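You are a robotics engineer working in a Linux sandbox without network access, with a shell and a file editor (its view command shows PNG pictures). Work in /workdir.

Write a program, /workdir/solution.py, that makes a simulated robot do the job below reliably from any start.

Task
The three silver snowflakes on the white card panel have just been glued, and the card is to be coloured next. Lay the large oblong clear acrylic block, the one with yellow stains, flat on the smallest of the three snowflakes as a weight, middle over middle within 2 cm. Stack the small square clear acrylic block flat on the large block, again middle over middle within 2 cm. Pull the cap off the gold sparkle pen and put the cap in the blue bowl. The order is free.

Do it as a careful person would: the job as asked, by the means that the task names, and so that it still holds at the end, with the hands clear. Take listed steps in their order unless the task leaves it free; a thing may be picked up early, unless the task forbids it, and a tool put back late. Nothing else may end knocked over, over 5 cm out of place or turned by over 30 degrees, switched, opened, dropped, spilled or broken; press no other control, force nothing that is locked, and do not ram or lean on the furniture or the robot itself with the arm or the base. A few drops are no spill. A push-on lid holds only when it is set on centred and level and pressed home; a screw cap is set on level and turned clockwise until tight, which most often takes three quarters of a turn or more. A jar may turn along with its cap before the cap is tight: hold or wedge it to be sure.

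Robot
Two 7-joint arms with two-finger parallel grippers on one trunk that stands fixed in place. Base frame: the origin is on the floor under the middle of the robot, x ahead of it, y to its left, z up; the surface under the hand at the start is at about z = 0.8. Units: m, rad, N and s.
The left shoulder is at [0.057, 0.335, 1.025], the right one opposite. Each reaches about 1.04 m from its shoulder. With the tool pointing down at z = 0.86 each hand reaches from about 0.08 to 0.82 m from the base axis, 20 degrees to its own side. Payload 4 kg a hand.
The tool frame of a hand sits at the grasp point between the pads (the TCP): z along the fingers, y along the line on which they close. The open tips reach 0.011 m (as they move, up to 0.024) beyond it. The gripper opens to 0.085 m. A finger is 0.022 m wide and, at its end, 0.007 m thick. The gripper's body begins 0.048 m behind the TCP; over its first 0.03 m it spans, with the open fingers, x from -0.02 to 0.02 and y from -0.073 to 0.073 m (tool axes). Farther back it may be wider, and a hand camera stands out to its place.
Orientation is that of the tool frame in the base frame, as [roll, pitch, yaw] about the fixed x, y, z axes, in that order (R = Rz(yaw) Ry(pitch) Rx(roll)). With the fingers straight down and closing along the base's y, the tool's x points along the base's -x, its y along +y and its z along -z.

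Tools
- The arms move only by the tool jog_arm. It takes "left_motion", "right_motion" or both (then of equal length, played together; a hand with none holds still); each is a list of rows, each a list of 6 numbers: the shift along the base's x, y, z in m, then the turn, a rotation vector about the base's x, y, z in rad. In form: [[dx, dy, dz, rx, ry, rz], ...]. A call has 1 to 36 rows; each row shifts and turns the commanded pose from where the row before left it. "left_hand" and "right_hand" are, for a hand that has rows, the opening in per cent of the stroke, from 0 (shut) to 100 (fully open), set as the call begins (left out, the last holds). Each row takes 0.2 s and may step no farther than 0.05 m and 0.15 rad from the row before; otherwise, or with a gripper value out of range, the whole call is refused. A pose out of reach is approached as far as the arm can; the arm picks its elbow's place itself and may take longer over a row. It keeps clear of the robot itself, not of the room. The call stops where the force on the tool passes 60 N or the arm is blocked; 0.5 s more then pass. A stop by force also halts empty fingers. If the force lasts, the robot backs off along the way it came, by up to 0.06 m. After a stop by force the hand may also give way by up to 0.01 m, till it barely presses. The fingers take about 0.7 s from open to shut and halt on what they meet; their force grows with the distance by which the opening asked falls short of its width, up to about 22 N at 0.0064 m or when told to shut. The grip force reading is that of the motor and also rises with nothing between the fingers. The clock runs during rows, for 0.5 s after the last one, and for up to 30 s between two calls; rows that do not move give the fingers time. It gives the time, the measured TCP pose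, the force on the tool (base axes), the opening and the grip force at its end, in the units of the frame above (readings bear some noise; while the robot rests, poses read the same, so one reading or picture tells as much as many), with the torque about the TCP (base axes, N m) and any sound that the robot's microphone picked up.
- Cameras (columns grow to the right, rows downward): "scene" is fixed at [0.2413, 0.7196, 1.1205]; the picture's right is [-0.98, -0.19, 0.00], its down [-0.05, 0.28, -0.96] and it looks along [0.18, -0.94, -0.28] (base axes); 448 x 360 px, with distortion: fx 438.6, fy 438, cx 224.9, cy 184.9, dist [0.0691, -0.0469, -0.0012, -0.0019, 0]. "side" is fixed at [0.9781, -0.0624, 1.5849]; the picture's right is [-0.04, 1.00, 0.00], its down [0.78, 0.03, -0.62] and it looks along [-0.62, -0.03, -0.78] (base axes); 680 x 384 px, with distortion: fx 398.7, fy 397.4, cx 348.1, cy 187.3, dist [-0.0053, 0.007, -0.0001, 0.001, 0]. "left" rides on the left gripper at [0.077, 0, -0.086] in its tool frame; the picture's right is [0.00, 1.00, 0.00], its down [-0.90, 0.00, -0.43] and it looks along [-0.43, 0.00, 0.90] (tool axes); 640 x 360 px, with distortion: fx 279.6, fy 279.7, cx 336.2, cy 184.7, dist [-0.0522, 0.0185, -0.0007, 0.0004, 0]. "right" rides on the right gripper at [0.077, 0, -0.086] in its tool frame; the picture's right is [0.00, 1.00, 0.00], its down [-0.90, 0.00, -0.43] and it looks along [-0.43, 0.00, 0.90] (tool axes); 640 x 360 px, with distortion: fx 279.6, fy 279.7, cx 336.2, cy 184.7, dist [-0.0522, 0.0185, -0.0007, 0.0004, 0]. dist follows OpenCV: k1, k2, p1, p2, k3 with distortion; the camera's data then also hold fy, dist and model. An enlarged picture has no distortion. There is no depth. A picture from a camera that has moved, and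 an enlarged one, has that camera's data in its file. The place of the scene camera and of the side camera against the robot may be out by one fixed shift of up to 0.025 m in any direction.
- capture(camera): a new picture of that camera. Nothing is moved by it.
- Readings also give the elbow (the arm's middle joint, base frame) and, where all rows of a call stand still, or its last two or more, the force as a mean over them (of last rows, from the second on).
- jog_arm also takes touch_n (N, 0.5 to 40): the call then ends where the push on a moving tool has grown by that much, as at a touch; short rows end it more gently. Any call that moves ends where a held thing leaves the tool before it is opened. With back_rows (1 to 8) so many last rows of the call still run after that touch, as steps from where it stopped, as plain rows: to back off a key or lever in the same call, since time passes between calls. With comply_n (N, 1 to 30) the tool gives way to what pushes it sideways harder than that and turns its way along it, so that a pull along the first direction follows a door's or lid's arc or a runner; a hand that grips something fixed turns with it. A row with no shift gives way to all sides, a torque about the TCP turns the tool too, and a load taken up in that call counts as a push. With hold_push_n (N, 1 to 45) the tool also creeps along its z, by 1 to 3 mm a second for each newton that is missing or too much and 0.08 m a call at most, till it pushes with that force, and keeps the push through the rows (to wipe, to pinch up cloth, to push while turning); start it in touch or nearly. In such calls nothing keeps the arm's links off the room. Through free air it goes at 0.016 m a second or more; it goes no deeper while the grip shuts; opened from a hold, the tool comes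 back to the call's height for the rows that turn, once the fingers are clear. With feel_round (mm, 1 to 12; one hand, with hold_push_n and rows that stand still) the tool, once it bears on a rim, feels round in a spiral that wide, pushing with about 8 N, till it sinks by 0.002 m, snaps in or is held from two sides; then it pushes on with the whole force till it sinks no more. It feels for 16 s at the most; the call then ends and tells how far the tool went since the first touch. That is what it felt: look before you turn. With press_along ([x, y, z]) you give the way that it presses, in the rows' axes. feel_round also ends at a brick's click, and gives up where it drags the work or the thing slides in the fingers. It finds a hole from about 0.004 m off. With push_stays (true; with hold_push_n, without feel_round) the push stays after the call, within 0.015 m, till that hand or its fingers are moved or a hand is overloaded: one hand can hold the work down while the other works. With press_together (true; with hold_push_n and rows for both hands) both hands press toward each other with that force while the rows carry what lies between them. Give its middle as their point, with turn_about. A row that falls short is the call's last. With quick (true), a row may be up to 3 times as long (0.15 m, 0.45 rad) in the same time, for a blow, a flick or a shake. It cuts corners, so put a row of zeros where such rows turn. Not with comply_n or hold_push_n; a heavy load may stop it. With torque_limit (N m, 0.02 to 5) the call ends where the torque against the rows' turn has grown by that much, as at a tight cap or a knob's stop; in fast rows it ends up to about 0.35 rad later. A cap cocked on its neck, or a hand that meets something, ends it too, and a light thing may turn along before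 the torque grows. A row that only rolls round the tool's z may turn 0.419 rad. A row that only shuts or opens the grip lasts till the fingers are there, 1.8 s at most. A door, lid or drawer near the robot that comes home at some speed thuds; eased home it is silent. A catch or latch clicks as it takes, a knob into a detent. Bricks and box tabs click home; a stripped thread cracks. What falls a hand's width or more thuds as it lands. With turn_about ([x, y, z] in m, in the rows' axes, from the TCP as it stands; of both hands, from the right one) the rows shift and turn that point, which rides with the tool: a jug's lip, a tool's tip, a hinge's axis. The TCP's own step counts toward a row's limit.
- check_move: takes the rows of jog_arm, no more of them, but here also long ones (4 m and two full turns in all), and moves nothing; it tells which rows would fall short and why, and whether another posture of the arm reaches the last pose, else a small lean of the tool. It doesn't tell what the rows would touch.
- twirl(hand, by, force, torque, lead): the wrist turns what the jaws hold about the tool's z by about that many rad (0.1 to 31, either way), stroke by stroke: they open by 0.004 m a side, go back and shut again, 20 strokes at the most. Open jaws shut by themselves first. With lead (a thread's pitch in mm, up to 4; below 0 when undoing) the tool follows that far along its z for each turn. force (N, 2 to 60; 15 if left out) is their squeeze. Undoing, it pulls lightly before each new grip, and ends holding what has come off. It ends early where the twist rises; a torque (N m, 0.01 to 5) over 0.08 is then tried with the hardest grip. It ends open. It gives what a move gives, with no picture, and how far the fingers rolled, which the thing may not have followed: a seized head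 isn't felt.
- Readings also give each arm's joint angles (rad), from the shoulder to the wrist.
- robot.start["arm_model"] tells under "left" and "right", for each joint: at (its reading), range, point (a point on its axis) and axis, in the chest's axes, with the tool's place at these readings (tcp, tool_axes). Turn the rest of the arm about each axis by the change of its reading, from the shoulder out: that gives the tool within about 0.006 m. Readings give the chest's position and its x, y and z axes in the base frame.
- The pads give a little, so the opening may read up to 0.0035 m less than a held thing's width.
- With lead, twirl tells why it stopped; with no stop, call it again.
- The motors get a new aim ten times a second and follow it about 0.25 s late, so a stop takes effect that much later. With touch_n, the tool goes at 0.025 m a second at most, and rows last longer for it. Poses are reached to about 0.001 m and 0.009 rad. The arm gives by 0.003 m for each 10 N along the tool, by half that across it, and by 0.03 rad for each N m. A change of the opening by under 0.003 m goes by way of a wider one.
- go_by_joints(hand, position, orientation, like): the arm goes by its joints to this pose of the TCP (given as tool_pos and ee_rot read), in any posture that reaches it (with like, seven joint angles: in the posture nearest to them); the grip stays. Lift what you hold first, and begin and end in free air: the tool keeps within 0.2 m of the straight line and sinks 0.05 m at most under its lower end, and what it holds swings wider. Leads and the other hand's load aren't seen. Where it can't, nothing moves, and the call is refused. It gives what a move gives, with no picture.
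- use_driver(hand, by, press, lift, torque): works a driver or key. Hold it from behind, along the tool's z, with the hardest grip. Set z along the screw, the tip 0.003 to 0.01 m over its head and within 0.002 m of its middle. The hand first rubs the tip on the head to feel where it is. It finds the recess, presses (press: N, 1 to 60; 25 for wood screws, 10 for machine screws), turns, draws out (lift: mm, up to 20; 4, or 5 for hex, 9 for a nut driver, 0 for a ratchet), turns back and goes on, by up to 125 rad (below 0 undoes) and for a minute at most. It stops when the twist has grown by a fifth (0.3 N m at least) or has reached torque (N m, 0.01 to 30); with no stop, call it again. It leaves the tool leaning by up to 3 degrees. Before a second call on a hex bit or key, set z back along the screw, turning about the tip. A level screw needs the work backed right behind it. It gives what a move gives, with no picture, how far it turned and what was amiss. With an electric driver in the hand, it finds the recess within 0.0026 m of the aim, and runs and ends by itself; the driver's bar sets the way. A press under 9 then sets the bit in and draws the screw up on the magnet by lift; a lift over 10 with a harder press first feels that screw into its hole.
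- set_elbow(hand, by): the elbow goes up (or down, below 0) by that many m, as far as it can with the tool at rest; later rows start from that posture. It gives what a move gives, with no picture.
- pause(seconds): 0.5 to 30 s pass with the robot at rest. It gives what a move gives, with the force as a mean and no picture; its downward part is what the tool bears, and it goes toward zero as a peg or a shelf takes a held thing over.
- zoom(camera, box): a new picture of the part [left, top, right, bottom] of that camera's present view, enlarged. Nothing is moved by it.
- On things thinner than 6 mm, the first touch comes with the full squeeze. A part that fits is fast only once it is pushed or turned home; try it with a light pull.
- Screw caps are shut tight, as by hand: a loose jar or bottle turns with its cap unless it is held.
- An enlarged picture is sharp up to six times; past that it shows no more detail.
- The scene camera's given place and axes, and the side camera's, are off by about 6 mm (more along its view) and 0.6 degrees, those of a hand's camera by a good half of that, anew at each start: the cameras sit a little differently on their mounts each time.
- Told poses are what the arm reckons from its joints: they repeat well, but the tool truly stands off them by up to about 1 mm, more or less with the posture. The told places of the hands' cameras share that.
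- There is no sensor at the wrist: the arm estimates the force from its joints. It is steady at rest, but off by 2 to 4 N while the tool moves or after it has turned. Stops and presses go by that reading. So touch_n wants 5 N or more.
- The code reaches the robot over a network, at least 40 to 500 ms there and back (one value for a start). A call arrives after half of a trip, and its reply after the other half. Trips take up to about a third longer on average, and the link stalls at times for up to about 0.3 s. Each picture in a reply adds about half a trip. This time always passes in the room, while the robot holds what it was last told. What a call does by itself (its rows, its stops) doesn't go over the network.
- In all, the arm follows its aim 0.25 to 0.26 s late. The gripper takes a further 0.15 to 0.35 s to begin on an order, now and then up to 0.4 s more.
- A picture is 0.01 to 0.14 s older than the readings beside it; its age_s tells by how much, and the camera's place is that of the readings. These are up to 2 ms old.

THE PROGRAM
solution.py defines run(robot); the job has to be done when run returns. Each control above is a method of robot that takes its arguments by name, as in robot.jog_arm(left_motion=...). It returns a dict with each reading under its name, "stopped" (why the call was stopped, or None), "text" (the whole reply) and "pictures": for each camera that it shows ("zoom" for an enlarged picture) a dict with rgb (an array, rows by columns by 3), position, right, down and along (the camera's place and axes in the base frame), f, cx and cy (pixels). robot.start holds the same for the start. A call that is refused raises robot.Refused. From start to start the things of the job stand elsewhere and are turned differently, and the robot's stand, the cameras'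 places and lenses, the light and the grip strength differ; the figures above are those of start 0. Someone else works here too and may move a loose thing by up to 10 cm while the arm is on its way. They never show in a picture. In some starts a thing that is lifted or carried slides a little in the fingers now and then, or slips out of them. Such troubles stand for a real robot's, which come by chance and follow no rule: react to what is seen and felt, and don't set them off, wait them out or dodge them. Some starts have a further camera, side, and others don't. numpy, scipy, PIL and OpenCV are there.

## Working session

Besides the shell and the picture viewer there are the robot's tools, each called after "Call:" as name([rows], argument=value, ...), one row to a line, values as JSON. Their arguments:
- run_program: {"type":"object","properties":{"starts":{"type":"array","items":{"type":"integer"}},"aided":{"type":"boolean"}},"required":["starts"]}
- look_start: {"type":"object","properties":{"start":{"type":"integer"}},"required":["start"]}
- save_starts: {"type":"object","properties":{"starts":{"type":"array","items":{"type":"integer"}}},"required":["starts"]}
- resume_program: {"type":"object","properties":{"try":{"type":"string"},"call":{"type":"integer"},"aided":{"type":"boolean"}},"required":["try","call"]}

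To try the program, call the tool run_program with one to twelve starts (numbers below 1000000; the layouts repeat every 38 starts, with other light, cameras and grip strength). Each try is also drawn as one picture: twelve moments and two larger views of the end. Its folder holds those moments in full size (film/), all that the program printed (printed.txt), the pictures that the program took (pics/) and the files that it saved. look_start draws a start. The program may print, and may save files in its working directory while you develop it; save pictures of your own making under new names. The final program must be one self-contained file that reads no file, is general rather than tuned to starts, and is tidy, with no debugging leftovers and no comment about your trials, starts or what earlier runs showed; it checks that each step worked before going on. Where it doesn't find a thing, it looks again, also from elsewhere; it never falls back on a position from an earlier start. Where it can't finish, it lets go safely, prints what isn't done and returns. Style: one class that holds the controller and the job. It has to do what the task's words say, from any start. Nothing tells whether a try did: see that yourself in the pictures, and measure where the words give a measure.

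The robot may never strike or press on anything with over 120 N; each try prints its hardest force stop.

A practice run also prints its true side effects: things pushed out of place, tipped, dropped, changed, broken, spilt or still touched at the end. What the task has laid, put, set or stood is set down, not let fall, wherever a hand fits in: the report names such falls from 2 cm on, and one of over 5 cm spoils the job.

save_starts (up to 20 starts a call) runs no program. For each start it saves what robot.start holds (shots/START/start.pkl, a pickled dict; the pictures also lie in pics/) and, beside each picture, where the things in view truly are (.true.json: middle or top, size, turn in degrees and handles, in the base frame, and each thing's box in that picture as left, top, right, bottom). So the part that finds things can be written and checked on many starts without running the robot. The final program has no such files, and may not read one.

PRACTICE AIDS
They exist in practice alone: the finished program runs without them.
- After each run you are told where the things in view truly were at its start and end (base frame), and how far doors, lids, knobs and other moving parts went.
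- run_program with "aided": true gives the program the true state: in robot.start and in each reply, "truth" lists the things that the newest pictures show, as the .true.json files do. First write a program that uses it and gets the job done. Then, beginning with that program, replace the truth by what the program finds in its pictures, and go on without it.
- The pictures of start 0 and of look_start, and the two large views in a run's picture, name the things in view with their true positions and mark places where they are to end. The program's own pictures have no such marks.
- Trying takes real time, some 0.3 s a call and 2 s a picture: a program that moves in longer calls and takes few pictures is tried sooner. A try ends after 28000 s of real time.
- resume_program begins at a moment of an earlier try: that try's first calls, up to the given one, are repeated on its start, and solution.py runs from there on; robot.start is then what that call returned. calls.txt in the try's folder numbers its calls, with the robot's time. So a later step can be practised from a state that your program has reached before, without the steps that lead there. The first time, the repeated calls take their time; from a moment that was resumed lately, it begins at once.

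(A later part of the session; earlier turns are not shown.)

Call:
run_program(starts=[1,2,3,4,5,6,7,8], aided=true)

```text
start 1: the program ran to its end; ended at 127 s after 90 calls; force stops 0; side effects: none; picture: runs/006_start1/film.png
truly, at the start (base frame, m): large acrylic block middle [0.397, 0.134, 0.806], turned -90.0 degrees; small silver snowflake middle [0.669, -0.017, 0.804], turned -67.0 degrees; small acrylic block middle [0.284, 0.199, 0.805], turned 66.0 degrees; gold sparkle pen middle [0.406, -0.116, 0.806], turned -90.0 degrees; blue sorting bowl middle [0.312, -0.191, 0.821], turned -59.0 degrees; glue nozzle middle [0.445, 0.3, 0.812], turned -90.0 degrees; fine-tip glue bottle middle [0.405, 0.3, 0.812], turned -90.0 degrees; gold pen cap middle [0.406, -0.06, 0.806], turned -90.0 degrees; white background card middle [0.57, 0.35, 0.8], turned -94.0 degrees; cream note card middle [0.655, 0.225, 0.8], turned -87.0 degrees; ink blending tool middle [0.675, 0.335, 0.832], turned -90.0 degrees; medium silver snowflake middle [0.627, -0.047, 0.804], turned -88.0 degrees; noel stamp middle [0.735, 0.32, 0.813], turned -100.0 degrees; blue ink pad lid middle [0.755, 0.225, 0.812], turned -95.0 degrees; white card panel middle [0.668, -0.055, 0.804], turned -129.0 degrees; blue ink pad middle [0.755, 0.225, 0.807], turned -95.0 degrees
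truly, at the end (base frame, m): large acrylic block middle [0.668, -0.018, 0.81], turned -153.0 degrees; small silver snowflake middle [0.669, -0.017, 0.804], turned -67.0 degrees; small acrylic block middle [0.668, -0.018, 0.821], turned 27.0 degrees; gold sparkle pen middle [0.406, -0.116, 0.806], turned -90.0 degrees; blue sorting bowl middle [0.315, -0.212, 0.821], turned -53.0 degrees; fine-tip glue bottle middle [0.405, 0.3, 0.812], turned -90.0 degrees; glue nozzle middle [0.445, 0.3, 0.812], turned -90.0 degrees; teal pen cap middle [0.529, -0.47, 0.806], turned 92.0 degrees; teal sparkle pen middle [0.527, -0.414, 0.806], turned 92.0 degrees; art brush middle [0.515, 0.57, 0.805], turned -88.0 degrees; silver sparkle pen middle [0.564, -0.418, 0.806], turned 95.0 degrees; silver pen cap middle [0.569, -0.474, 0.806], turned 95.0 degrees; medium snowflake die middle [0.545, -0.575, 0.8], turned -90.0 degrees; white background card middle [0.57, 0.35, 0.8], turned -94.0 degrees; wax picker middle [0.635, -0.397, 0.804], turned -3.0 degrees; gold glitter card middle [0.545, -0.68, 0.8], turned -86.0 degrees
0.844] 2.0 90
GO right [ 0.4076 -0.0026  0.867 ] 90 -> [0.4071, -0.0031, 0.8676] F [0.0, 0.9, 0.4] w 0.0111 42.5 None {'time_s': 109.1}
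   truth gold pen cap [0.407, 0.001, 0.844] 3.0 -> [0.407, 0.001, 0.861] 139.0 90
GO right [ 0.4071 -0.0031  0.884 ] 90 -> [0.4072, -0.0027, 0.8841] F [0.2, -0.3, -0.9] w 0.0111 43.3 None {'time_s': 110.4}
   truth gold pen cap [0.407, 0.001, 0.861] 139.0 -> [0.33, -0.132, 0.861] -51.0 90
GO right [ 0.2839 -0.2058  0.8841] 30 -> [0.3278, -0.1345, 0.8844] F [1.7, 1.4, 1.0] w 0.0111 43.1 None {'time_s': 112.7, 'right hand out of reach, approached as far as the arm can': 'row 7 (row 7: joint 4 at its end (1 is at the shoulder); short by 0.013 m and 0.052 rad)'}
GO right [ 0.31   -0.191   0.8844] 51 -> [0.3276, -0.1371, 0.8852] F [0.3, 1.2, 0.1] w 0.0111 42.8 None {'time_s': 114.3, 'right hand out of reach, approached as far as the arm can': 'row 1 (row 1: joint 4 at its end (1 is at the shoulder); short by 0.026 m and 0.0 rad)'}
   truth gold pen cap [0.33, -0.134, 0.862] -53.0 -> [0.331, -0.134, 0.858] -99.0 90
GO right [ 0.3276 -0.1371  0.847 ] 51 -> [0.3289, -0.1368, 0.8813] F [-0.4, 0.6, 0.9] w 0.0111 42.9 None {'time_s': 115.2, 'right hand out of reach, approached as far as the arm can': 'row 1 (row 1: joint 4 at its end (1 is at the shoulder); short by 0.006 m and 0.0 rad)'}
   truth blue sorting bowl [0.31, -0.191, 0.821] -59.0 -> [0.315, -0.212, 0.821] -53.0 0
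   truth gold pen cap [0.331, -0.134, 0.858] -99.0 -> [0.332, -0.133, 0.846] -137.0 91
GO right [ 0.3289 -0.1368  0.829 ] 51 -> [0.3304, -0.1354, 0.8691] F [2.5, -0.6, -0.4] w 0.0111 43.0 None {'time_s': 120.2, 'right hand out of reach, approached as far as the arm can': 'row 10 (row 10: joint 4 at its end (1 is at the shoulder); short by 0.004 m and 0.0 rad)'}
   truth gold pen cap [0.332, -0.133, 0.846] -137.0 -> [0.321, -0.145, 0.807] -40.0 90
GO right [ 0.3304 -0.1354  0.8691] 51 -> [0.331, -0.1355, 0.8695] F [1.4, -1.6, 0.6] w 0.0248 0.1 None {'time_s': 121.9}
GO right [ 0.331  -0.1355  0.889 ] 51 -> [0.331, -0.1361, 0.8886] F [1.1, 0.8, 0.2] w 0.0248 0.0 None {'time_s': 122.7}
GO right [ 0.2926 -0.2009  0.929 ] 51 -> [0.2984, -0.1932, 0.9264] F [0.9, 0.4, 0.0] w 0.0848 0.0 None {'time_s': 124.8, 'right hand out of reach, approached as far as the arm can': 'row 3 (row 3: joint 4 at its end (1 is at the shoulder); short by 0.01 m and 0.0 rad)'}
GO right [ 0.36 -0.45  1.06] 0 -> [0.3599, -0.4507, 1.0603] F [2.6, 0.4, -0.3] w 0.0848 0.0 None {'time_s': 127.3}

start 2: the program ran to its end; ended at 142 s after 95 calls; force stops 0; side effects: none; picture: runs/006_start2/film.png
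truly, at the start (base frame, m): large acrylic block middle [0.426, 0.096, 0.806], turned -90.0 degrees; small silver snowflake middle [0.769, -0.017, 0.804], turned -67.0 degrees; small acrylic block middle [0.514, 0.085, 0.805], turned 138.0 degrees; gold sparkle pen middle [0.506, -0.116, 0.806], turned -90.0 degrees; blue sorting bowl middle [0.408, -0.479, 0.821], turned 79.0 degrees; fine-tip glue bottle middle [0.506, 0.3, 0.812], turned -90.0 degrees; glue nozzle middle [0.545, 0.3, 0.812], turned -90.0 degrees; white background card middle [0.67, 0.35, 0.8], turned -94.0 degrees; gold pen cap middle [0.506, -0.06, 0.806], turned -90.0 degrees; cream note card middle [0.755, 0.225, 0.8], turned -87.0 degrees; ink blending tool middle [0.775, 0.335, 0.832], turned -90.0 degrees; teal sparkle pen middle [0.627, -0.415, 0.806], turned 92.0 degrees; silver sparkle pen middle [0.664, -0.418, 0.806], turned 95.0 degrees; art brush middle [0.615, 0.57, 0.805], turned -88.0 degrees; noel stamp middle [0.835, 0.32, 0.813], turned -100.0 degrees; blue ink pad lid middle [0.855, 0.225, 0.812], turned -95.0 degrees
truly, at the end (base frame, m): large acrylic block middle [0.768, -0.016, 0.81], turned -156.0 degrees; small silver snowflake middle [0.769, -0.017, 0.804], turned -67.0 degrees; small acrylic block middle [0.768, -0.016, 0.821], turned 114.0 degrees; gold sparkle pen middle [0.506, -0.115, 0.806], turned -90.0 degrees; blue sorting bowl middle [0.408, -0.479, 0.821], turned 79.0 degrees; gold pen cap middle [0.411, -0.479, 0.813], turned 120.0 degrees; fine-tip glue bottle middle [0.506, 0.3, 0.812], turned -90.0 degrees; glue nozzle middle [0.545, 0.3, 0.812], turned -90.0 degrees; teal pen cap middle [0.629, -0.47, 0.806], turned 92.0 degrees; teal sparkle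 pen middle [0.627, -0.415, 0.806], turned 92.0 degrees; art brush middle [0.615, 0.57, 0.805], turned -88.0 degrees; silver sparkle pen middle [0.664, -0.418, 0.806], turned 95.0 degrees; silver pen cap middle [0.669, -0.474, 0.806], turned 95.0 degrees; medium snowflake die middle [0.645, -0.575, 0.8], turned -90.0 degrees; white background card middle [0.67, 0.35, 0.8], turned -94.0 degrees; gold glitter card middle [0.645, -0.68, 0.8], turned -86.0 degrees
ight [ 0.5063 -0.1696  0.9287] 90 -> [0.5061, -0.1692, 0.9288] F [1.2, -2.2, 0.1] w 0.0255 0.0 None {'time_s': 109.0}
GO right [ 0.506  -0.0035  0.929 ] 90 -> [0.5062, -0.0043, 0.9281] F [-0.3, -1.4, -1.6] w 0.0851 0.1 None {'time_s': 111.2}
GO right [ 0.5062 -0.0043  0.864 ] 90 -> [0.5063, -0.0045, 0.8647] F [-0.7, -0.1, -1.3] w 0.0352 0.1 None {'time_s': 113.4}
GO right [ 0.506  -0.0035  0.829 ] 90 -> [0.5062, -0.0032, 0.8287] F [0.6, -0.5, -0.1] w 0.0352 0.0 None {'time_s': 116.5}
GO right [ 0.5062 -0.0032  0.8287] 90 -> [0.5061, -0.0031, 0.8286] F [0.8, -0.6, -0.4] w 0.0113 27.9 None {'time_s': 118.8}
   truth gold pen cap [0.506, 0.0, 0.806] 30.0 -> [0.506, 0.0, 0.844] 16.0 90
GO right [ 0.5061 -0.0031  0.867 ] 90 -> [0.5064, -0.0029, 0.867] F [-0.3, -0.9, -0.9] w 0.0113 28.2 None {'time_s': 120.8}
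   truth gold pen cap [0.506, 0.0, 0.844] 28.0 -> [0.506, -0.001, 0.861] 19.0 90
GO right [ 0.5064 -0.0029  0.884 ] 90 -> [0.5061, -0.0035, 0.8839] F [-0.5, -1.0, -0.2] w 0.0113 27.9 None {'time_s': 122.5}
   truth gold pen cap [0.506, -0.001, 0.861] 19.0 -> [0.382, -0.468, 0.861] -98.0 90
GO right [ 0.3802 -0.4676  0.8839] -22 -> [0.3797, -0.4678, 0.884] F [-0.4, 1.9, -0.3] w 0.0113 28.2 None {'time_s': 127.3}
   truth gold pen cap [0.382, -0.468, 0.861] -100.0 -> [0.411, -0.479, 0.86] 167.0 90
GO right [ 0.408 -0.479  0.884] -22 -> [0.4083, -0.4784, 0.8834] F [0.6, 0.6, -1.3] w 0.0113 27.4 None {'time_s': 128.7}
   truth gold pen cap [0.411, -0.479, 0.86] 167.0 -> [0.411, -0.479, 0.825] 164.0 90
GO right [ 0.4083 -0.4784  0.847 ] -22 -> [0.4084, -0.4788, 0.8476] F [0.3, 1.4, -1.9] w 0.0113 27.6 None {'time_s': 130.3}
   truth gold pen cap [0.411, -0.479, 0.825] 164.0 -> [0.411, -0.479, 0.813] 142.0 90
GO right [ 0.4084 -0.4788  0.829 ] -22 -> [0.4087, -0.4784, 0.8355] F [1.2, -1.1, -0.9] w 0.0113 28.2 stopped in row 16 (right hand): the force on the tool changed by as much as was asked; the commanded pose now lies on the row's line, as far along as the tool got {'time_s': 134.4}
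GO right [ 0.4087 -0.4784  0.8355] -22 -> [0.4087, -0.4784, 0.8355] F [1.5, -1.1, -1.0] w 0.0253 0.0 None {'time_s': 136.2}
GO right [ 0.4087 -0.4784  0.889 ] -22 -> [0.4089, -0.4788, 0.8891] F [2.1, -1.1, -0.7] w 0.0253 0.1 None {'time_s': 137.6}
GO right [ 0.3895 -0.4714  0.929 ] -22 -> [0.3894, -0.4715, 0.9292] F [0.1, -0.9, 0.7] w 0.0849 0.0 None {'time_s': 139.3}
GO right [ 0.36 -0.45  1.06] 0 -> [0.3593, -0.4492, 1.0586] F [0.1, 0.5, 0.6] w 0.0849 0.1 None {'time_s': 141.5}

start 3: the program ran to its end; ended at 134 s after 107 calls; force stops 0; side effects: none; picture: runs/006_start3/film.png
truly, at the start (base frame, m): large acrylic block middle [0.359, -0.077, 0.806], turned -90.0 degrees; small silver snowflake middle [0.719, -0.017, 0.804], turned -67.0 degrees; small acrylic block middle [0.451, 0.032, 0.805], turned 97.0 degrees; gold sparkle pen middle [0.456, -0.116, 0.806], turned -90.0 degrees; blue sorting bowl middle [0.421, -0.306, 0.821], turned -32.0 degrees; teal sparkle pen middle [0.577, -0.415, 0.806], turned 92.0 degrees; gold pen cap middle [0.456, -0.06, 0.806], turned -90.0 degrees; silver sparkle pen middle [0.614, -0.418, 0.806], turned 95.0 degrees; teal pen cap middle [0.579, -0.47, 0.806], turned 92.0 degrees; wax picker middle [0.685, -0.397, 0.804], turned -3.0 degrees; silver pen cap middle [0.619, -0.474, 0.806], turned 95.0 degrees; medium silver snowflake middle [0.677, -0.048, 0.804], turned -88.0 degrees; fine-tip glue bottle middle [0.456, 0.3, 0.812], turned -90.0 degrees; glue nozzle middle [0.495, 0.3, 0.812], turned -90.0 degrees; large silver snowflake middle [0.734, -0.084, 0.804], turned -33.0 degrees; white card panel middle [0.718, -0.055, 0.804], turned -129.0 degrees
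truly, at the end (base frame, m): large acrylic block middle [0.719, -0.017, 0.81], turned -154.0 degrees; small silver snowflake middle [0.719, -0.017, 0.804], turned -67.0 degrees; small acrylic block middle [0.72, -0.017, 0.821], turned 116.0 degrees; gold sparkle pen middle [0.456, -0.116, 0.806], turned -90.0 degrees; blue sorting bowl middle [0.421, -0.306, 0.821], turned -32.0 degrees; gold pen cap middle [0.425, -0.306, 0.813], turned -109.0 degrees; fine-tip glue bottle middle [0.456, 0.3, 0.812], turned -90.0 degrees; glue nozzle middle [0.495, 0.3, 0.812], turned -90.0 degrees; teal pen cap middle [0.579, -0.47, 0.806], turned 92.0 degrees; teal sparkle pen middle [0.577, -0.415, 0.806], turned 92.0 degrees; silver sparkle pen middle [0.614, -0.418, 0.806], turned 95.0 degrees; silver pen cap middle [0.619, -0.474, 0.806], turned 95.0 degrees; medium snowflake die middle [0.595, -0.575, 0.8], turned -90.0 degrees; white background card middle [0.62, 0.35, 0.8], turned -94.0 degrees; wax picker middle [0.685, -0.397, 0.804], turned -3.0 degrees; gold glitter card middle [0.595, -0.68, 0.8], turned -86.0 degrees
truly, parts that move: die press crank turns from 0 (shut) to 1440 (open) degrees: 0 at the start, 0 to 0 on the way, 0 at the end
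 ] 89 -> [0.4569, -0.009, 0.929] F [-0.2, 0.3, 0.6] w 0.0853 0.0 None {'time_s': 108.1}
GO right [ 0.4569 -0.009   0.864 ] 89 -> [0.4564, -0.0093, 0.8637] F [-1.1, -0.8, -0.2] w 0.0352 0.0 None {'time_s': 109.5}
GO right [ 0.4569 -0.0095  0.829 ] 89 -> [0.4572, -0.0091, 0.8279] F [-0.3, 1.5, -0.5] w 0.0352 0.1 None {'time_s': 111.9}
GO right [ 0.4572 -0.0091  0.8279] 89 -> [0.4581, -0.0094, 0.8291] F [-0.6, 1.7, -0.6] w 0.0112 25.1 None {'time_s': 114.1}
   truth gold pen cap [0.458, -0.006, 0.806] 180.0 -> [0.458, -0.005, 0.844] -145.0 90
GO right [ 0.4581 -0.0094  0.867 ] 89 -> [0.4576, -0.0091, 0.8671] F [0.4, 1.1, -1.6] w 0.0112 24.7 None {'time_s': 115.5}
   truth gold pen cap [0.458, -0.005, 0.844] -170.0 -> [0.457, -0.005, 0.86] -165.0 90
GO right [ 0.4576 -0.0091  0.884 ] 89 -> [0.4573, -0.0091, 0.8836] F [1.6, 1.0, -1.2] w 0.0112 24.9 None {'time_s': 116.7}
   truth gold pen cap [0.457, -0.005, 0.86] -165.0 -> [0.399, -0.296, 0.861] 159.0 90
GO right [ 0.3911 -0.3084  0.8836] 5 -> [0.3952, -0.2964, 0.8842] F [-0.5, 1.7, 2.5] w 0.0112 24.5 None {'time_s': 122.2, 'right hand out of reach, approached as far as the arm can': 'row 13 (row 13: joint 4 at its end (1 is at the shoulder); short by 0.012 m and 0.052 rad)'}
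   truth gold pen cap [0.399, -0.296, 0.861] 160.0 -> [0.424, -0.305, 0.861] 165.0 90
GO right [ 0.421  -0.306   0.8842] 8 -> [0.4204, -0.3062, 0.8839] F [-1.4, 2.3, 1.3] w 0.0112 24.7 None {'time_s': 123.2}
   truth gold pen cap [0.424, -0.305, 0.861] 165.0 -> [0.425, -0.306, 0.825] 177.0 90
GO right [ 0.4204 -0.3062  0.847 ] 8 -> [0.4212, -0.3063, 0.848] F [-1.1, 0.5, 0.8] w 0.0112 25.4 None {'time_s': 124.6}
   truth gold pen cap [0.425, -0.306, 0.825] 177.0 -> [0.425, -0.306, 0.813] 131.0 90
GO right [ 0.4212 -0.3063  0.829 ] 8 -> [0.4216, -0.3066, 0.8357] F [-0.6, 0.7, 2.9] w 0.0112 24.9 stopped in row 15 (right hand): the force on the tool changed by as much as was asked; the commanded pose now lies on the row's line, as far along as the tool got {'time_s': 128.1}
GO right [ 0.4216 -0.3066  0.8357] 8 -> [0.4216, -0.3066, 0.8357] F [-0.3, 0.7, 0.4] w 0.0253 0.1 None {'time_s': 130.1}
GO right [ 0.4216 -0.3066  0.889 ] 8 -> [0.4214, -0.3059, 0.8895] F [0.1, -0.3, -0.7] w 0.0253 0.0 None {'time_s': 131.2}
GO right [ 0.4011 -0.3076  0.929 ] 8 -> [0.4002, -0.3076, 0.9286] F [0.4, 0.4, 0.0] w 0.0853 0.1 None {'time_s': 132.7}
GO right [ 0.36 -0.45  1.06] 0 -> [0.3606, -0.4504, 1.0601] F [0.8, 0.5, 0.0] w 0.0853 0.2 None {'time_s': 134.3}

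start 4: the program ran to its end; ended at 125 s after 92 calls; force stops 0; side effects: none; picture: runs/006_start4/film.png
truly, at the start (base frame, m): large acrylic block middle [0.377, -0.19, 0.806], turned -90.0 degrees; small silver snowflake middle [0.769, -0.067, 0.804], turned -67.0 degrees; small acrylic block middle [0.402, 0.179, 0.805], turned 142.0 degrees; gold sparkle pen middle [0.506, -0.166, 0.806], turned -90.0 degrees; blue sorting bowl middle [0.48, -0.46, 0.821], turned 49.0 degrees; fine-tip glue bottle middle [0.506, 0.25, 0.812], turned -90.0 degrees; glue nozzle middle [0.545, 0.25, 0.812], turned -90.0 degrees; gold pen cap middle [0.506, -0.11, 0.806], turned -90.0 degrees; teal sparkle pen middle [0.627, -0.465, 0.806], turned 92.0 degrees; silver sparkle pen middle [0.664, -0.468, 0.806], turned 95.0 degrees; white background card middle [0.67, 0.3, 0.8], turned -94.0 degrees; teal pen cap middle [0.629, -0.52, 0.806], turned 92.0 degrees; silver pen cap middle [0.669, -0.524, 0.806], turned 95.0 degrees; wax picker middle [0.735, -0.447, 0.804], turned -3.0 degrees; cream note card middle [0.755, 0.175, 0.8], turned -87.0 degrees; medium silver snowflake middle [0.727, -0.098, 0.804], turned -88.0 degrees
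truly, at the end (base frame, m): large acrylic block middle [0.769, -0.066, 0.81], turned -29.0 degrees; small silver snowflake middle [0.769, -0.067, 0.804], turned -67.0 degrees; small acrylic block middle [0.77, -0.066, 0.821], turned 110.0 degrees; gold sparkle pen middle [0.506, -0.165, 0.806], turned -90.0 degrees; blue sorting bowl middle [0.48, -0.46, 0.821], turned 49.0 degrees; gold pen cap middle [0.483, -0.461, 0.813], turned 109.0 degrees; fine-tip glue bottle middle [0.506, 0.25, 0.812], turned -90.0 degrees; glue nozzle middle [0.545, 0.25, 0.812], turned -90.0 degrees; art brush middle [0.615, 0.52, 0.805], turned -88.0 degrees; teal sparkle pen middle [0.627, -0.465, 0.806], turned 92.0 degrees; teal pen cap middle [0.629, -0.52, 0.806], turned 92.0 degrees; silver sparkle pen middle [0.664, -0.468, 0.806], turned 95.0 degrees; silver pen cap middle [0.669, -0.524, 0.806], turned 95.0 degrees; medium snowflake die middle [0.645, -0.625, 0.8], turned -90.0 degrees; white background card middle [0.67, 0.3, 0.8], turned -94.0 degrees
}
GO right [ 0.5067 -0.2202  0.9287] 90 -> [0.5068, -0.2203, 0.9288] F [3.2, -2.0, 0.1] w 0.0252 0.2 None {'time_s': 99.6}
GO right [ 0.506  -0.0525  0.929 ] 90 -> [0.5056, -0.0515, 0.9288] F [1.1, -1.0, 1.1] w 0.0847 0.1 None {'time_s': 101.3}
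GO right [ 0.5056 -0.0515  0.864 ] 90 -> [0.5058, -0.0521, 0.8642] F [1.4, -1.8, 1.1] w 0.0348 0.0 None {'time_s': 102.8}
GO right [ 0.506  -0.0525  0.829 ] 90 -> [0.5057, -0.0517, 0.8284] F [-1.3, 3.7, -0.7] w 0.0348 0.1 None {'time_s': 105.3}
GO right [ 0.5057 -0.0517  0.8284] 90 -> [0.5058, -0.0517, 0.8285] F [-0.3, 2.2, -1.7] w 0.0113 42.6 None {'time_s': 106.8}
   truth gold pen cap [0.505, -0.049, 0.806] 178.0 -> [0.505, -0.049, 0.844] -176.0 90
GO right [ 0.5058 -0.0517  0.867 ] 90 -> [0.5051, -0.052, 0.8672] F [0.0, -0.2, -0.5] w 0.0113 42.9 None {'time_s': 108.3}
   truth gold pen cap [0.505, -0.049, 0.844] 180.0 -> [0.505, -0.05, 0.861] 3.0 90
GO right [ 0.5051 -0.052   0.884 ] 90 -> [0.5054, -0.0527, 0.884] F [-0.9, -1.8, -1.1] w 0.0113 42.9 None {'time_s': 109.4}
   truth gold pen cap [0.505, -0.05, 0.861] 3.0 -> [0.454, -0.452, 0.861] 35.0 90
GO right [ 0.4512 -0.4515  0.884 ] -16 -> [0.4512, -0.4516, 0.8846] F [0.5, 1.6, 0.3] w 0.0113 43.0 None {'time_s': 113.3}
   truth gold pen cap [0.454, -0.452, 0.861] 26.0 -> [0.482, -0.461, 0.861] -26.0 90
GO right [ 0.48   -0.46    0.8846] -16 -> [0.4799, -0.4603, 0.8837] F [2.6, -0.5, 0.1] w 0.0113 42.7 None {'time_s': 114.3}
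   truth gold pen cap [0.482, -0.461, 0.861] -26.0 -> [0.482, -0.461, 0.824] -8.0 90
GO right [ 0.4799 -0.4603  0.847 ] -17 -> [0.4798, -0.4605, 0.8471] F [0.8, 1.2, 1.7] w 0.0113 42.9 None {'time_s': 115.6}
   truth gold pen cap [0.482, -0.461, 0.824] -8.0 -> [0.483, -0.461, 0.813] -3.0 90
GO right [ 0.4798 -0.4605  0.829 ] -17 -> [0.4801, -0.46, 0.8358] F [0.5, 1.1, 0.9] w 0.0113 42.9 stopped in row 16 (right hand): the force on the tool changed by as much as was asked; the commanded pose now lies on the row's line, as far along as the tool got {'time_s': 119.3}
GO right [ 0.4801 -0.46    0.8358] -17 -> [0.4801, -0.46, 0.8357] F [0.7, 1.0, 0.3] w 0.0249 0.0 None {'time_s': 120.9}
GO right [ 0.4801 -0.46    0.889 ] -17 -> [0.4799, -0.4602, 0.8896] F [0.8, -0.3, -0.2] w 0.0249 0.3 None {'time_s': 122.1}
GO right [ 0.4608 -0.4543  0.929 ] -17 -> [0.4613, -0.4543, 0.9285] F [2.1, -0.9, -3.5] w 0.0853 0.0 None {'time_s': 123.5}
GO right [ 0.36 -0.45  1.06] 0 -> [0.3591, -0.4499, 1.0595] F [1.4, -0.6, -1.2] w 0.0853 0.1 None {'time_s': 125.2}

start 5: the program ran to its end; ended at 147 s after 97 calls; force stops 0; side effects: none; picture: runs/006_start5/film.png
truly, at the start (base frame, m): large acrylic block middle [0.404, -0.145, 0.806], turned -90.0 degrees; small silver snowflake middle [0.769, -0.067, 0.804], turned -67.0 degrees; small acrylic block middle [0.416, 0.127, 0.805], turned 111.0 degrees; gold sparkle pen middle [0.506, -0.166, 0.806], turned -90.0 degrees; blue sorting bowl middle [0.54, -0.471, 0.821], turned 106.0 degrees; gold pen cap middle [0.506, -0.11, 0.806], turned -90.0 degrees; fine-tip glue bottle middle [0.506, 0.25, 0.812], turned -90.0 degrees; glue nozzle middle [0.545, 0.25, 0.812], turned -90.0 degrees; teal sparkle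 pen middle [0.627, -0.465, 0.806], turned 92.0 degrees; medium silver snowflake middle [0.727, -0.098, 0.804], turned -88.0 degrees; silver sparkle pen middle [0.664, -0.468, 0.806], turned 95.0 degrees; white card panel middle [0.768, -0.105, 0.804], turned -129.0 degrees; grid paper pad middle [0.774, -0.111, 0.802], turned -90.0 degrees; large silver snowflake middle [0.784, -0.134, 0.804], turned -33.0 degrees; wax picker middle [0.735, -0.447, 0.804], turned -3.0 degrees; teal pen cap middle [0.629, -0.52, 0.806], turned 92.0 degrees
truly, at the end (base frame, m): large acrylic block middle [0.77, -0.067, 0.81], turned -29.0 degrees; small silver snowflake middle [0.769, -0.067, 0.804], turned -67.0 degrees; small acrylic block middle [0.771, -0.067, 0.821], turned 111.0 degrees; gold sparkle pen middle [0.506, -0.166, 0.806], turned -90.0 degrees; blue sorting bowl middle [0.54, -0.471, 0.821], turned 106.0 degrees; gold pen cap middle [0.543, -0.471, 0.813], turned 136.0 degrees; fine-tip glue bottle middle [0.506, 0.25, 0.812], turned -90.0 degrees; glue nozzle middle [0.545, 0.25, 0.812], turned -90.0 degrees; teal sparkle pen middle [0.627, -0.465, 0.806], turned 92.0 degrees; teal pen cap middle [0.629, -0.52, 0.806], turned 92.0 degrees; silver sparkle pen middle [0.664, -0.468, 0.806], turned 95.0 degrees; silver pen cap middle [0.669, -0.524, 0.806], turned 95.0 degrees; medium snowflake die middle [0.645, -0.625, 0.8], turned -90.0 degrees; white background card middle [0.67, 0.3, 0.8], turned -94.0 degrees
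truly, parts that move: die press crank turns from 0 (shut) to 1440 (open) degrees: 0 at the start, 0 to 0 on the way, 0 at the end
[ 0.506  -0.219   0.9287] 90 -> [0.5057, -0.2193, 0.9291] F [1.8, 0.0, -0.5] w 0.0253 0.1 None {'time_s': 117.5}
GO right [ 0.507  -0.0495  0.929 ] 90 -> [0.5079, -0.0496, 0.9292] F [0.9, 0.0, -0.8] w 0.0851 0.0 None {'time_s': 119.5}
GO right [ 0.5079 -0.0496  0.864 ] 90 -> [0.5075, -0.0496, 0.864] F [1.1, 0.9, 0.7] w 0.0352 0.0 None {'time_s': 121.6}
GO right [ 0.507  -0.0495  0.829 ] 90 -> [0.5065, -0.0498, 0.8288] F [0.8, -1.0, -1.2] w 0.0352 0.0 None {'time_s': 124.4}
GO right [ 0.5065 -0.0498  0.8288] 90 -> [0.5065, -0.0498, 0.8288] F [0.5, -1.0, -1.5] w 0.0113 43.9 None {'time_s': 126.1}
   truth gold pen cap [0.506, -0.046, 0.806] 58.0 -> [0.506, -0.046, 0.844] 17.0 90
GO right [ 0.5065 -0.0498  0.867 ] 90 -> [0.5069, -0.0494, 0.8676] F [-1.2, -0.1, -2.4] w 0.0113 44.0 None {'time_s': 128.0}
   truth gold pen cap [0.507, -0.046, 0.844] 19.0 -> [0.506, -0.046, 0.861] -142.0 90
GO right [ 0.5069 -0.0494  0.884 ] 90 -> [0.5068, -0.0493, 0.8841] F [0.6, -1.2, -0.8] w 0.0113 44.0 None {'time_s': 129.4}
   truth gold pen cap [0.506, -0.046, 0.861] -142.0 -> [0.515, -0.463, 0.861] -48.0 89
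GO right [ 0.5111 -0.4629  0.8841] -16 -> [0.5117, -0.4628, 0.8842] F [-0.5, 0.3, -0.9] w 0.0113 43.8 None {'time_s': 133.6}
   truth gold pen cap [0.515, -0.463, 0.86] -50.0 -> [0.543, -0.471, 0.859] 7.0 90
GO right [ 0.54   -0.471   0.8842] -16 -> [0.5397, -0.4715, 0.8828] F [-0.4, 1.5, -0.9] w 0.0113 43.7 None {'time_s': 134.8}
   truth gold pen cap [0.543, -0.471, 0.859] 7.0 -> [0.543, -0.471, 0.825] -40.0 89
GO right [ 0.5397 -0.4715  0.847 ] -16 -> [0.5399, -0.4714, 0.8479] F [-0.4, -0.5, -1.0] w 0.0113 43.7 None {'time_s': 136.4}
   truth gold pen cap [0.543, -0.471, 0.825] -40.0 -> [0.543, -0.471, 0.813] -45.0 89
GO right [ 0.5399 -0.4714  0.829 ] -16 -> [0.5399, -0.4714, 0.8363] F [0.2, 0.5, 1.4] w 0.0113 43.4 stopped in row 16 (right hand): the force on the tool changed by as much as was asked; the commanded pose now lies on the row's line, as far along as the tool got {'time_s': 140.3}
GO right [ 0.5399 -0.4714  0.8363] -16 -> [0.5399, -0.4714, 0.8363] F [0.6, 0.4, 0.7] w 0.0248 0.1 None {'time_s': 142.0}
GO right [ 0.5399 -0.4714  0.889 ] -16 -> [0.5397, -0.4704, 0.8892] F [1.9, 0.5, 0.5] w 0.0248 0.1 None {'time_s': 143.3}
GO right [ 0.5207 -0.4656  0.929 ] -16 -> [0.5204, -0.4664, 0.9285] F [-0.1, 0.3, 0.4] w 0.0851 0.1 None {'time_s': 144.9}
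GO right [ 0.36 -0.45  1.06] 0 -> [0.3605, -0.4498, 1.0603] F [0.6, 0.4, -1.4] w 0.0851 0.0 None {'time_s': 147.2}

start 6: the program crashed; ended at 39 s after 42 calls; force stops 0; side effects: none; picture: runs/006_start6/film.png
truly, at the start (base frame, m): large acrylic block middle [0.581, 0.24, 0.806], turned -90.0 degrees; small silver snowflake middle [0.769, 0.033, 0.804], turned -67.0 degrees; small acrylic block middle [0.426, 0.36, 0.805], turned 36.0 degrees; gold sparkle pen middle [0.506, -0.066, 0.806], turned -90.0 degrees; blue sorting bowl middle [0.42, -0.475, 0.821], turned -100.0 degrees; glue nozzle middle [0.545, 0.35, 0.812], turned -90.0 degrees; fine-tip glue bottle middle [0.506, 0.35, 0.812], turned -90.0 degrees; white background card middle [0.67, 0.4, 0.8], turned -94.0 degrees; art brush middle [0.615, 0.62, 0.805], turned -88.0 degrees; gold pen cap middle [0.506, -0.01, 0.806], turned -90.0 degrees; ink blending tool middle [0.775, 0.385, 0.832], turned -90.0 degrees; cream note card middle [0.755, 0.275, 0.8], turned -87.0 degrees; noel stamp middle [0.835, 0.37, 0.813], turned -100.0 degrees; powdered gift tag middle [0.7, 0.7, 0.8], turned -96.0 degrees; star punch button middle [0.885, 0.515, 0.838], slid to -0.0 (shut 0.0, open 0.008); blue ink pad lid middle [0.855, 0.275, 0.812], turned -95.0 degrees
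truly, at the end (base frame, m): large acrylic block middle [0.581, 0.24, 0.806], turned -90.0 degrees; small silver snowflake middle [0.769, 0.033, 0.804], turned -67.0 degrees; small acrylic block middle [0.426, 0.36, 0.805], turned 36.0 degrees; gold sparkle pen middle [0.506, -0.066, 0.806], turned -90.0 degrees; blue sorting bowl middle [0.42, -0.475, 0.821], turned -100.0 degrees; fine-tip glue bottle middle [0.508, 0.349, 0.812], turned -90.0 degrees; glue nozzle middle [0.548, 0.349, 0.812], turned -90.0 degrees; white background card middle [0.67, 0.4, 0.8], turned -94.0 degrees; cream note card middle [0.755, 0.275, 0.8], turned -87.0 degrees; ink blending tool middle [0.775, 0.385, 0.832], turned -90.0 degrees; art brush middle [0.615, 0.62, 0.805], turned -88.0 degrees; gold pen cap middle [0.506, -0.01, 0.806], turned -90.0 degrees; noel stamp middle [0.835, 0.37, 0.813], turned -100.0 degrees; blue ink pad lid middle [0.855, 0.275, 0.812], turned -95.0 degrees; blue ink pad middle [0.855, 0.275, 0.807], turned -95.0 degrees; teal pen cap middle [0.629, -0.42, 0.806], turned 92.0 degrees
truly, parts that move: star punch button slides from 0 (shut) to 8 (open) mm: -0 at the start, -0 to -0 on the way, -0 at the end
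time_s': 28.1}
GO left [0.581  0.2435 0.823 ] -120 -> [0.512, 0.3174, 0.8561] F [-0.3, 0.6, -1.3] w 0.0852 0.0 None {'time_s': 29.4, 'left hand out of reach, approached as far as the arm can': 'row 3 (row 3: joint 6, 7 at its end (1 is at the shoulder); short by 0.005 m and 0.017 rad)'}
GO left [0.512  0.3174 0.8561] -120 -> [0.512, 0.3174, 0.8561] F [-0.1, 0.7, -1.4] w 0.0525 0.1 None {'time_s': 31.0}
GO left [0.512  0.3174 0.923 ] -121 -> [0.5105, 0.3186, 0.8785] F [-0.1, -1.0, -1.1] w 0.0852 0.0 None {'time_s': 32.4, 'left hand out of reach, approached as far as the arm can': 'row 1 (row 1: joint 6, 7 at its end (1 is at the shoulder); short by 0.012 m and 0.0 rad)'}
GO left [0.581  0.2435 0.923 ] -90 -> [0.5105, 0.3186, 0.8784] F [0.0, -1.0, -1.1] w 0.0852 0.0 None {'time_s': 33.4, 'left hand out of reach, approached as far as the arm can': 'row 1 (row 1: joint 6, 7 at its end (1 is at the shoulder); short by 0.022 m and 0.122 rad)'}
GO left [0.5105 0.3186 0.858 ] -121 -> [0.5105, 0.3187, 0.8589] F [0.4, -0.8, -0.5] w 0.0852 0.0 None {'time_s': 34.3}
GO left [0.581  0.2435 0.823 ] -121 -> [0.5129, 0.3151, 0.8557] F [-0.7, 0.4, 0.4] w 0.0852 0.1 None {'time_s': 35.6, 'left hand out of reach, approached as far as the arm can': 'row 3 (row 3: joint 6, 7 at its end (1 is at the shoulder); short by 0.006 m and 0.0 rad)'}
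GO left [0.5129 0.3151 0.8557] -121 -> [0.513, 0.3151, 0.8557] F [-0.6, -0.5, 0.0] w 0.0525 0.0 None {'time_s': 37.2}
GO left [0.513  0.3151 0.923 ] -121 -> [0.5122, 0.316, 0.8893] F [0.5, -0.5, -0.1] w 0.0852 0.0 None {'time_s': 38.4, 'left hand out of reach, approached as far as the arm can': 'row 2 (row 2: joint 6, 7 at its end (1 is at the shoulder); short by 0.034 m and 0.0 rad)'}
Traceback (most recent call last):
  File "solution.py", line 141, in run
    def run(robot): Job(robot).run()
                    ~~~~~~~~~~~~~~^^
  File "solution.py", line 112, in run
    s.lay('large','flake',.804); s.lay('small','large',.816)
    ~~~~~^^^^^^^^^^^^^^^^^^^^^^
  File "solution.py", line 94, in lay
    h=s.pick(name,goal); az=s.place_az(h,goal)
                            ~~~~~~~~~~^^^^^^^^
  File "solution.py", line 64, in place_az
    d=xy-[.057,SIDE[h]*.335]; return np.arctan2(d[1],d[0])
               ~~~~^^^
KeyError: None

start 7: the program ran to its end; ended at 164 s after 117 calls; force stops 0; side effects: none; picture: runs/006_start7/film.png
truly, at the start (base frame, m): large acrylic block middle [0.478, -0.031, 0.806], turned -90.0 degrees; small silver snowflake middle [0.669, -0.017, 0.804], turned -67.0 degrees; small acrylic block middle [0.386, 0.097, 0.805], turned -109.0 degrees; gold sparkle pen middle [0.406, -0.116, 0.806], turned -90.0 degrees; blue sorting bowl middle [0.397, -0.582, 0.821], turned -158.0 degrees; gold pen cap middle [0.406, -0.06, 0.806], turned -90.0 degrees; teal sparkle pen middle [0.527, -0.415, 0.806], turned 92.0 degrees; silver sparkle pen middle [0.564, -0.418, 0.806], turned 95.0 degrees; medium silver snowflake middle [0.627, -0.048, 0.804], turned -88.0 degrees; glue nozzle middle [0.445, 0.3, 0.812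], turned -90.0 degrees; fine-tip glue bottle middle [0.406, 0.3, 0.812], turned -90.0 degrees; wax picker middle [0.635, -0.397, 0.804], turned -3.0 degrees; large silver snowflake middle [0.684, -0.084, 0.804], turned -33.0 degrees; white card panel middle [0.668, -0.055, 0.804], turned -129.0 degrees; grid paper pad middle [0.674, -0.061, 0.802], turned -90.0 degrees; teal pen cap middle [0.529, -0.47, 0.806], turned 92.0 degrees
truly, at the end (base frame, m): large acrylic block middle [0.668, -0.017, 0.81], turned -30.0 degrees; small silver snowflake middle [0.669, -0.017, 0.804], turned -67.0 degrees; small acrylic block middle [0.668, -0.017, 0.821], turned -153.0 degrees; gold sparkle pen middle [0.406, -0.115, 0.806], turned -90.0 degrees; blue sorting bowl middle [0.397, -0.582, 0.821], turned -158.0 degrees; gold pen cap middle [0.4, -0.518, 0.806], turned -110.0 degrees; fine-tip glue bottle middle [0.406, 0.3, 0.812], turned -90.0 degrees; glue nozzle middle [0.445, 0.3, 0.812], turned -90.0 degrees; teal pen cap middle [0.529, -0.47, 0.806], turned 92.0 degrees; teal sparkle pen middle [0.527, -0.415, 0.806], turned 92.0 degrees; art brush middle [0.515, 0.57, 0.805], turned -88.0 degrees; silver sparkle pen middle [0.564, -0.418, 0.806], turned 95.0 degrees; silver pen cap middle [0.569, -0.474, 0.806], turned 95.0 degrees; medium snowflake die middle [0.545, -0.575, 0.8], turned -90.0 degrees; white background card middle [0.57, 0.35, 0.8], turned -94.0 degrees; wax picker middle [0.635, -0.397, 0.804], turned -3.0 degrees
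truly, parts that move: die press crank turns from 0 (shut) to 1440 (open) degrees: 0 at the start, 0 to 0 on the way, 0 at the end
 0.867 ] 90 -> [0.4076, -0.0028, 0.8679] F [0.5, -1.0, 1.8] w 0.0112 39.9 None {'time_s': 145.2}
   truth gold pen cap [0.408, 0.001, 0.844] -98.0 -> [0.408, 0.001, 0.86] -95.0 90
GO right [ 0.4076 -0.0028  0.884 ] 90 -> [0.4081, -0.0029, 0.8837] F [-0.6, 0.3, -0.1] w 0.0112 39.7 None {'time_s': 146.8}
   truth gold pen cap [0.408, 0.001, 0.86] -95.0 -> [0.391, -0.356, 0.862] -146.0 91
GO right [ 0.3727 -0.5644  0.8837] -36 -> [0.3875, -0.3572, 0.8849] F [1.8, 1.2, 0.2] w 0.0112 39.9 None {'time_s': 150.9, 'right hand out of reach, approached as far as the arm can': 'row 15 (row 15: joint 4 at its end (1 is at the shoulder); short by 0.012 m and 0.052 rad)'}
   truth gold pen cap [0.391, -0.356, 0.862] -143.0 -> [0.399, -0.519, 0.862] -144.0 91
GO right [ 0.397  -0.582   0.8849] 11 -> [0.3949, -0.52, 0.885] F [2.4, 0.2, -0.4] w 0.0112 39.9 None {'time_s': 153.5, 'right hand out of reach, approached as far as the arm can': 'row 5 (row 5: joint 1 at its end (1 is at the shoulder); short by 0.025 m and 0.0 rad)'}
GO right [ 0.3949 -0.52    0.847 ] 11 -> [0.3955, -0.5195, 0.8831] F [1.0, -0.1, -1.4] w 0.0112 39.8 None {'time_s': 154.5, 'right hand out of reach, approached as far as the arm can': 'row 1 (row 1: joint 1 at its end (1 is at the shoulder); short by 0.008 m and 0.0 rad)'}
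   truth gold pen cap [0.399, -0.519, 0.86] -143.0 -> [0.401, -0.517, 0.855] -128.0 91
GO right [ 0.3955 -0.5195  0.829 ] 11 -> [0.3969, -0.518, 0.8779] F [-0.6, 1.6, 2.3] w 0.0112 39.6 None {'time_s': 156.2, 'right hand out of reach, approached as far as the arm can': 'row 5 (row 5: joint 1 at its end (1 is at the shoulder); short by 0.003 m and 0.017 rad)'}
   truth gold pen cap [0.401, -0.517, 0.855] -128.0 -> [0.4, -0.518, 0.806] -110.0 90
GO right [ 0.3969 -0.518   0.8779] 11 -> [0.3969, -0.5181, 0.8781] F [-0.9, 2.4, 0.5] w 0.0248 0.1 None {'time_s': 158.1}
GO right [ 0.3969 -0.5181  0.889 ] 11 -> [0.3971, -0.518, 0.8889] F [-0.4, 1.3, 2.4] w 0.0248 0.2 None {'time_s': 159.1}
GO right [ 0.3808 -0.5702  0.929 ] 11 -> [0.3952, -0.5255, 0.8969] F [1.4, 2.0, 3.2] w 0.0847 0.0 None {'time_s': 160.5, 'right hand out of reach, approached as far as the arm can': 'row 1 (row 1: joint 1 at its end (1 is at the shoulder); short by 0.024 m and 0.0 rad)'}
GO right [ 0.3952 -0.5255  0.93  ] 11 -> [0.3954, -0.5257, 0.9297] F [-1.5, 1.3, 0.7] w 0.0847 0.0 None {'time_s': 161.8}
GO right [ 0.36 -0.45  1.06] 0 -> [0.3598, -0.4503, 1.0594] F [0.6, 0.7, 2.1] w 0.0847 0.1 None {'time_s': 164.1}

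start 8: the program ran to its end; ended at 156 s after 90 calls; force stops 0; side effects: none; picture: runs/006_start8/film.png
truly, at the start (base frame, m): large acrylic block middle [0.335, 0.113, 0.806], turned -90.0 degrees; small silver snowflake middle [0.669, -0.017, 0.804], turned -67.0 degrees; small acrylic block middle [0.468, 0.193, 0.805], turned -114.0 degrees; gold sparkle pen middle [0.406, -0.116, 0.806], turned -90.0 degrees; blue sorting bowl middle [0.412, -0.33, 0.821], turned 66.0 degrees; glue nozzle middle [0.445, 0.3, 0.812], turned -90.0 degrees; fine-tip glue bottle middle [0.406, 0.3, 0.812], turned -90.0 degrees; medium silver snowflake middle [0.627, -0.048, 0.804], turned -88.0 degrees; gold pen cap middle [0.406, -0.06, 0.806], turned -90.0 degrees; white card panel middle [0.668, -0.055, 0.804], turned -129.0 degrees; large silver snowflake middle [0.684, -0.084, 0.804], turned -33.0 degrees; grid paper pad middle [0.674, -0.061, 0.802], turned -90.0 degrees; white background card middle [0.57, 0.35, 0.8], turned -94.0 degrees; ink blending tool middle [0.675, 0.335, 0.832], turned -90.0 degrees; cream note card middle [0.655, 0.225, 0.8], turned -87.0 degrees; teal sparkle pen middle [0.527, -0.415, 0.806], turned 92.0 degrees
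truly, at the end (base frame, m): large acrylic block middle [0.669, -0.015, 0.81], turned -153.0 degrees; small silver snowflake middle [0.669, -0.017, 0.804], turned -67.0 degrees; small acrylic block middle [0.669, -0.014, 0.821], turned -152.0 degrees; gold sparkle pen middle [0.406, -0.116, 0.806], turned -90.0 degrees; blue sorting bowl middle [0.412, -0.33, 0.821], turned 66.0 degrees; gold pen cap middle [0.415, -0.328, 0.813], turned 136.0 degrees; fine-tip glue bottle middle [0.406, 0.3, 0.812], turned -90.0 degrees; glue nozzle middle [0.445, 0.3, 0.812], turned -90.0 degrees; teal pen cap middle [0.529, -0.47, 0.806], turned 92.0 degrees; teal sparkle pen middle [0.527, -0.415, 0.806], turned 92.0 degrees; art brush middle [0.515, 0.57, 0.805], turned -88.0 degrees; silver sparkle pen middle [0.564, -0.418, 0.806], turned 95.0 degrees; silver pen cap middle [0.569, -0.474, 0.806], turned 95.0 degrees; medium snowflake die middle [0.545, -0.575, 0.8], turned -90.0 degrees; white background card middle [0.57, 0.35, 0.8], turned -94.0 degrees; wax picker middle [0.635, -0.397, 0.804], turned -3.0 degrees
 [0.4045, -0.0019, 0.9291] F [0.9, -1.3, -1.7] w 0.0853 0.0 None {'time_s': 122.3}
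GO right [ 0.4045 -0.0019  0.864 ] 90 -> [0.4046, -0.0028, 0.8641] F [1.3, -1.0, 1.8] w 0.0356 0.0 None {'time_s': 124.8}
GO right [ 0.405  -0.0025  0.829 ] 90 -> [0.405, -0.0025, 0.8283] F [0.1, -0.2, -1.4] w 0.0356 0.1 None {'time_s': 128.2}
GO right [ 0.405  -0.0025  0.8283] 90 -> [0.4051, -0.0025, 0.8287] F [-0.7, -0.7, -2.4] w 0.0112 24.7 None {'time_s': 130.2}
   truth gold pen cap [0.405, 0.001, 0.806] 179.0 -> [0.405, 0.001, 0.844] -178.0 90
GO right [ 0.4051 -0.0025  0.867 ] 90 -> [0.405, -0.0029, 0.8672] F [1.1, -0.2, -2.0] w 0.0112 24.8 None {'time_s': 132.7}
   truth gold pen cap [0.405, 0.001, 0.844] 179.0 -> [0.405, 0.001, 0.861] -176.0 90
GO right [ 0.405  -0.0029  0.884 ] 90 -> [0.4047, -0.0024, 0.8838] F [-0.8, 2.1, -3.5] w 0.0112 24.5 None {'time_s': 134.9}
   truth gold pen cap [0.405, 0.001, 0.861] -176.0 -> [0.392, -0.271, 0.862] 170.0 90
GO right [ 0.382  -0.3304  0.8838] 1 -> [0.3887, -0.2719, 0.8851] F [-0.1, 0.2, -1.8] w 0.0112 24.9 None {'time_s': 140.0, 'right hand out of reach, approached as far as the arm can': 'row 12 (row 12: joint 4 at its end (1 is at the shoulder); short by 0.012 m and 0.052 rad)'}
   truth gold pen cap [0.392, -0.271, 0.862] 173.0 -> [0.416, -0.329, 0.862] 160.0 90
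GO right [ 0.412  -0.33    0.8851] 17 -> [0.4124, -0.33, 0.8857] F [0.1, 0.8, -0.1] w 0.0112 24.8 None {'time_s': 142.0}
   truth gold pen cap [0.416, -0.329, 0.862] 160.0 -> [0.415, -0.328, 0.823] 167.0 90
GO right [ 0.4124 -0.33    0.847 ] 17 -> [0.4116, -0.3293, 0.8461] F [-0.9, -1.9, 1.7] w 0.0112 24.9 None {'time_s': 143.7}
   truth gold pen cap [0.415, -0.328, 0.823] 167.0 -> [0.415, -0.328, 0.813] 165.0 90
GO right [ 0.4116 -0.3293  0.829 ] 17 -> [0.4117, -0.3294, 0.8361] F [0.5, 2.1, -1.8] w 0.0112 24.6 stopped in row 17 (right hand): the force on the tool changed by as much as was asked; the commanded pose now lies on the row's line, as far along as the tool got {'time_s': 148.0}
GO right [ 0.4117 -0.3294  0.8361] 17 -> [0.4118, -0.3293, 0.8361] F [0.4, 2.1, -2.6] w 0.0252 0.2 None {'time_s': 150.0}
GO right [ 0.4118 -0.3293  0.889 ] 17 -> [0.4114, -0.3289, 0.8893] F [-0.5, 0.8, -2.9] w 0.0252 0.0 None {'time_s': 151.6}
GO right [ 0.392  -0.3303  0.929 ] 17 -> [0.3924, -0.3313, 0.9277] F [0.7, 1.7, -2.4] w 0.0853 0.1 None {'time_s': 153.5}
GO right [ 0.36 -0.45  1.06] 0 -> [0.3593, -0.4491, 1.0604] F [-0.3, 3.0, -3.9] w 0.0853 0.1 None {'time_s': 156.1}
```

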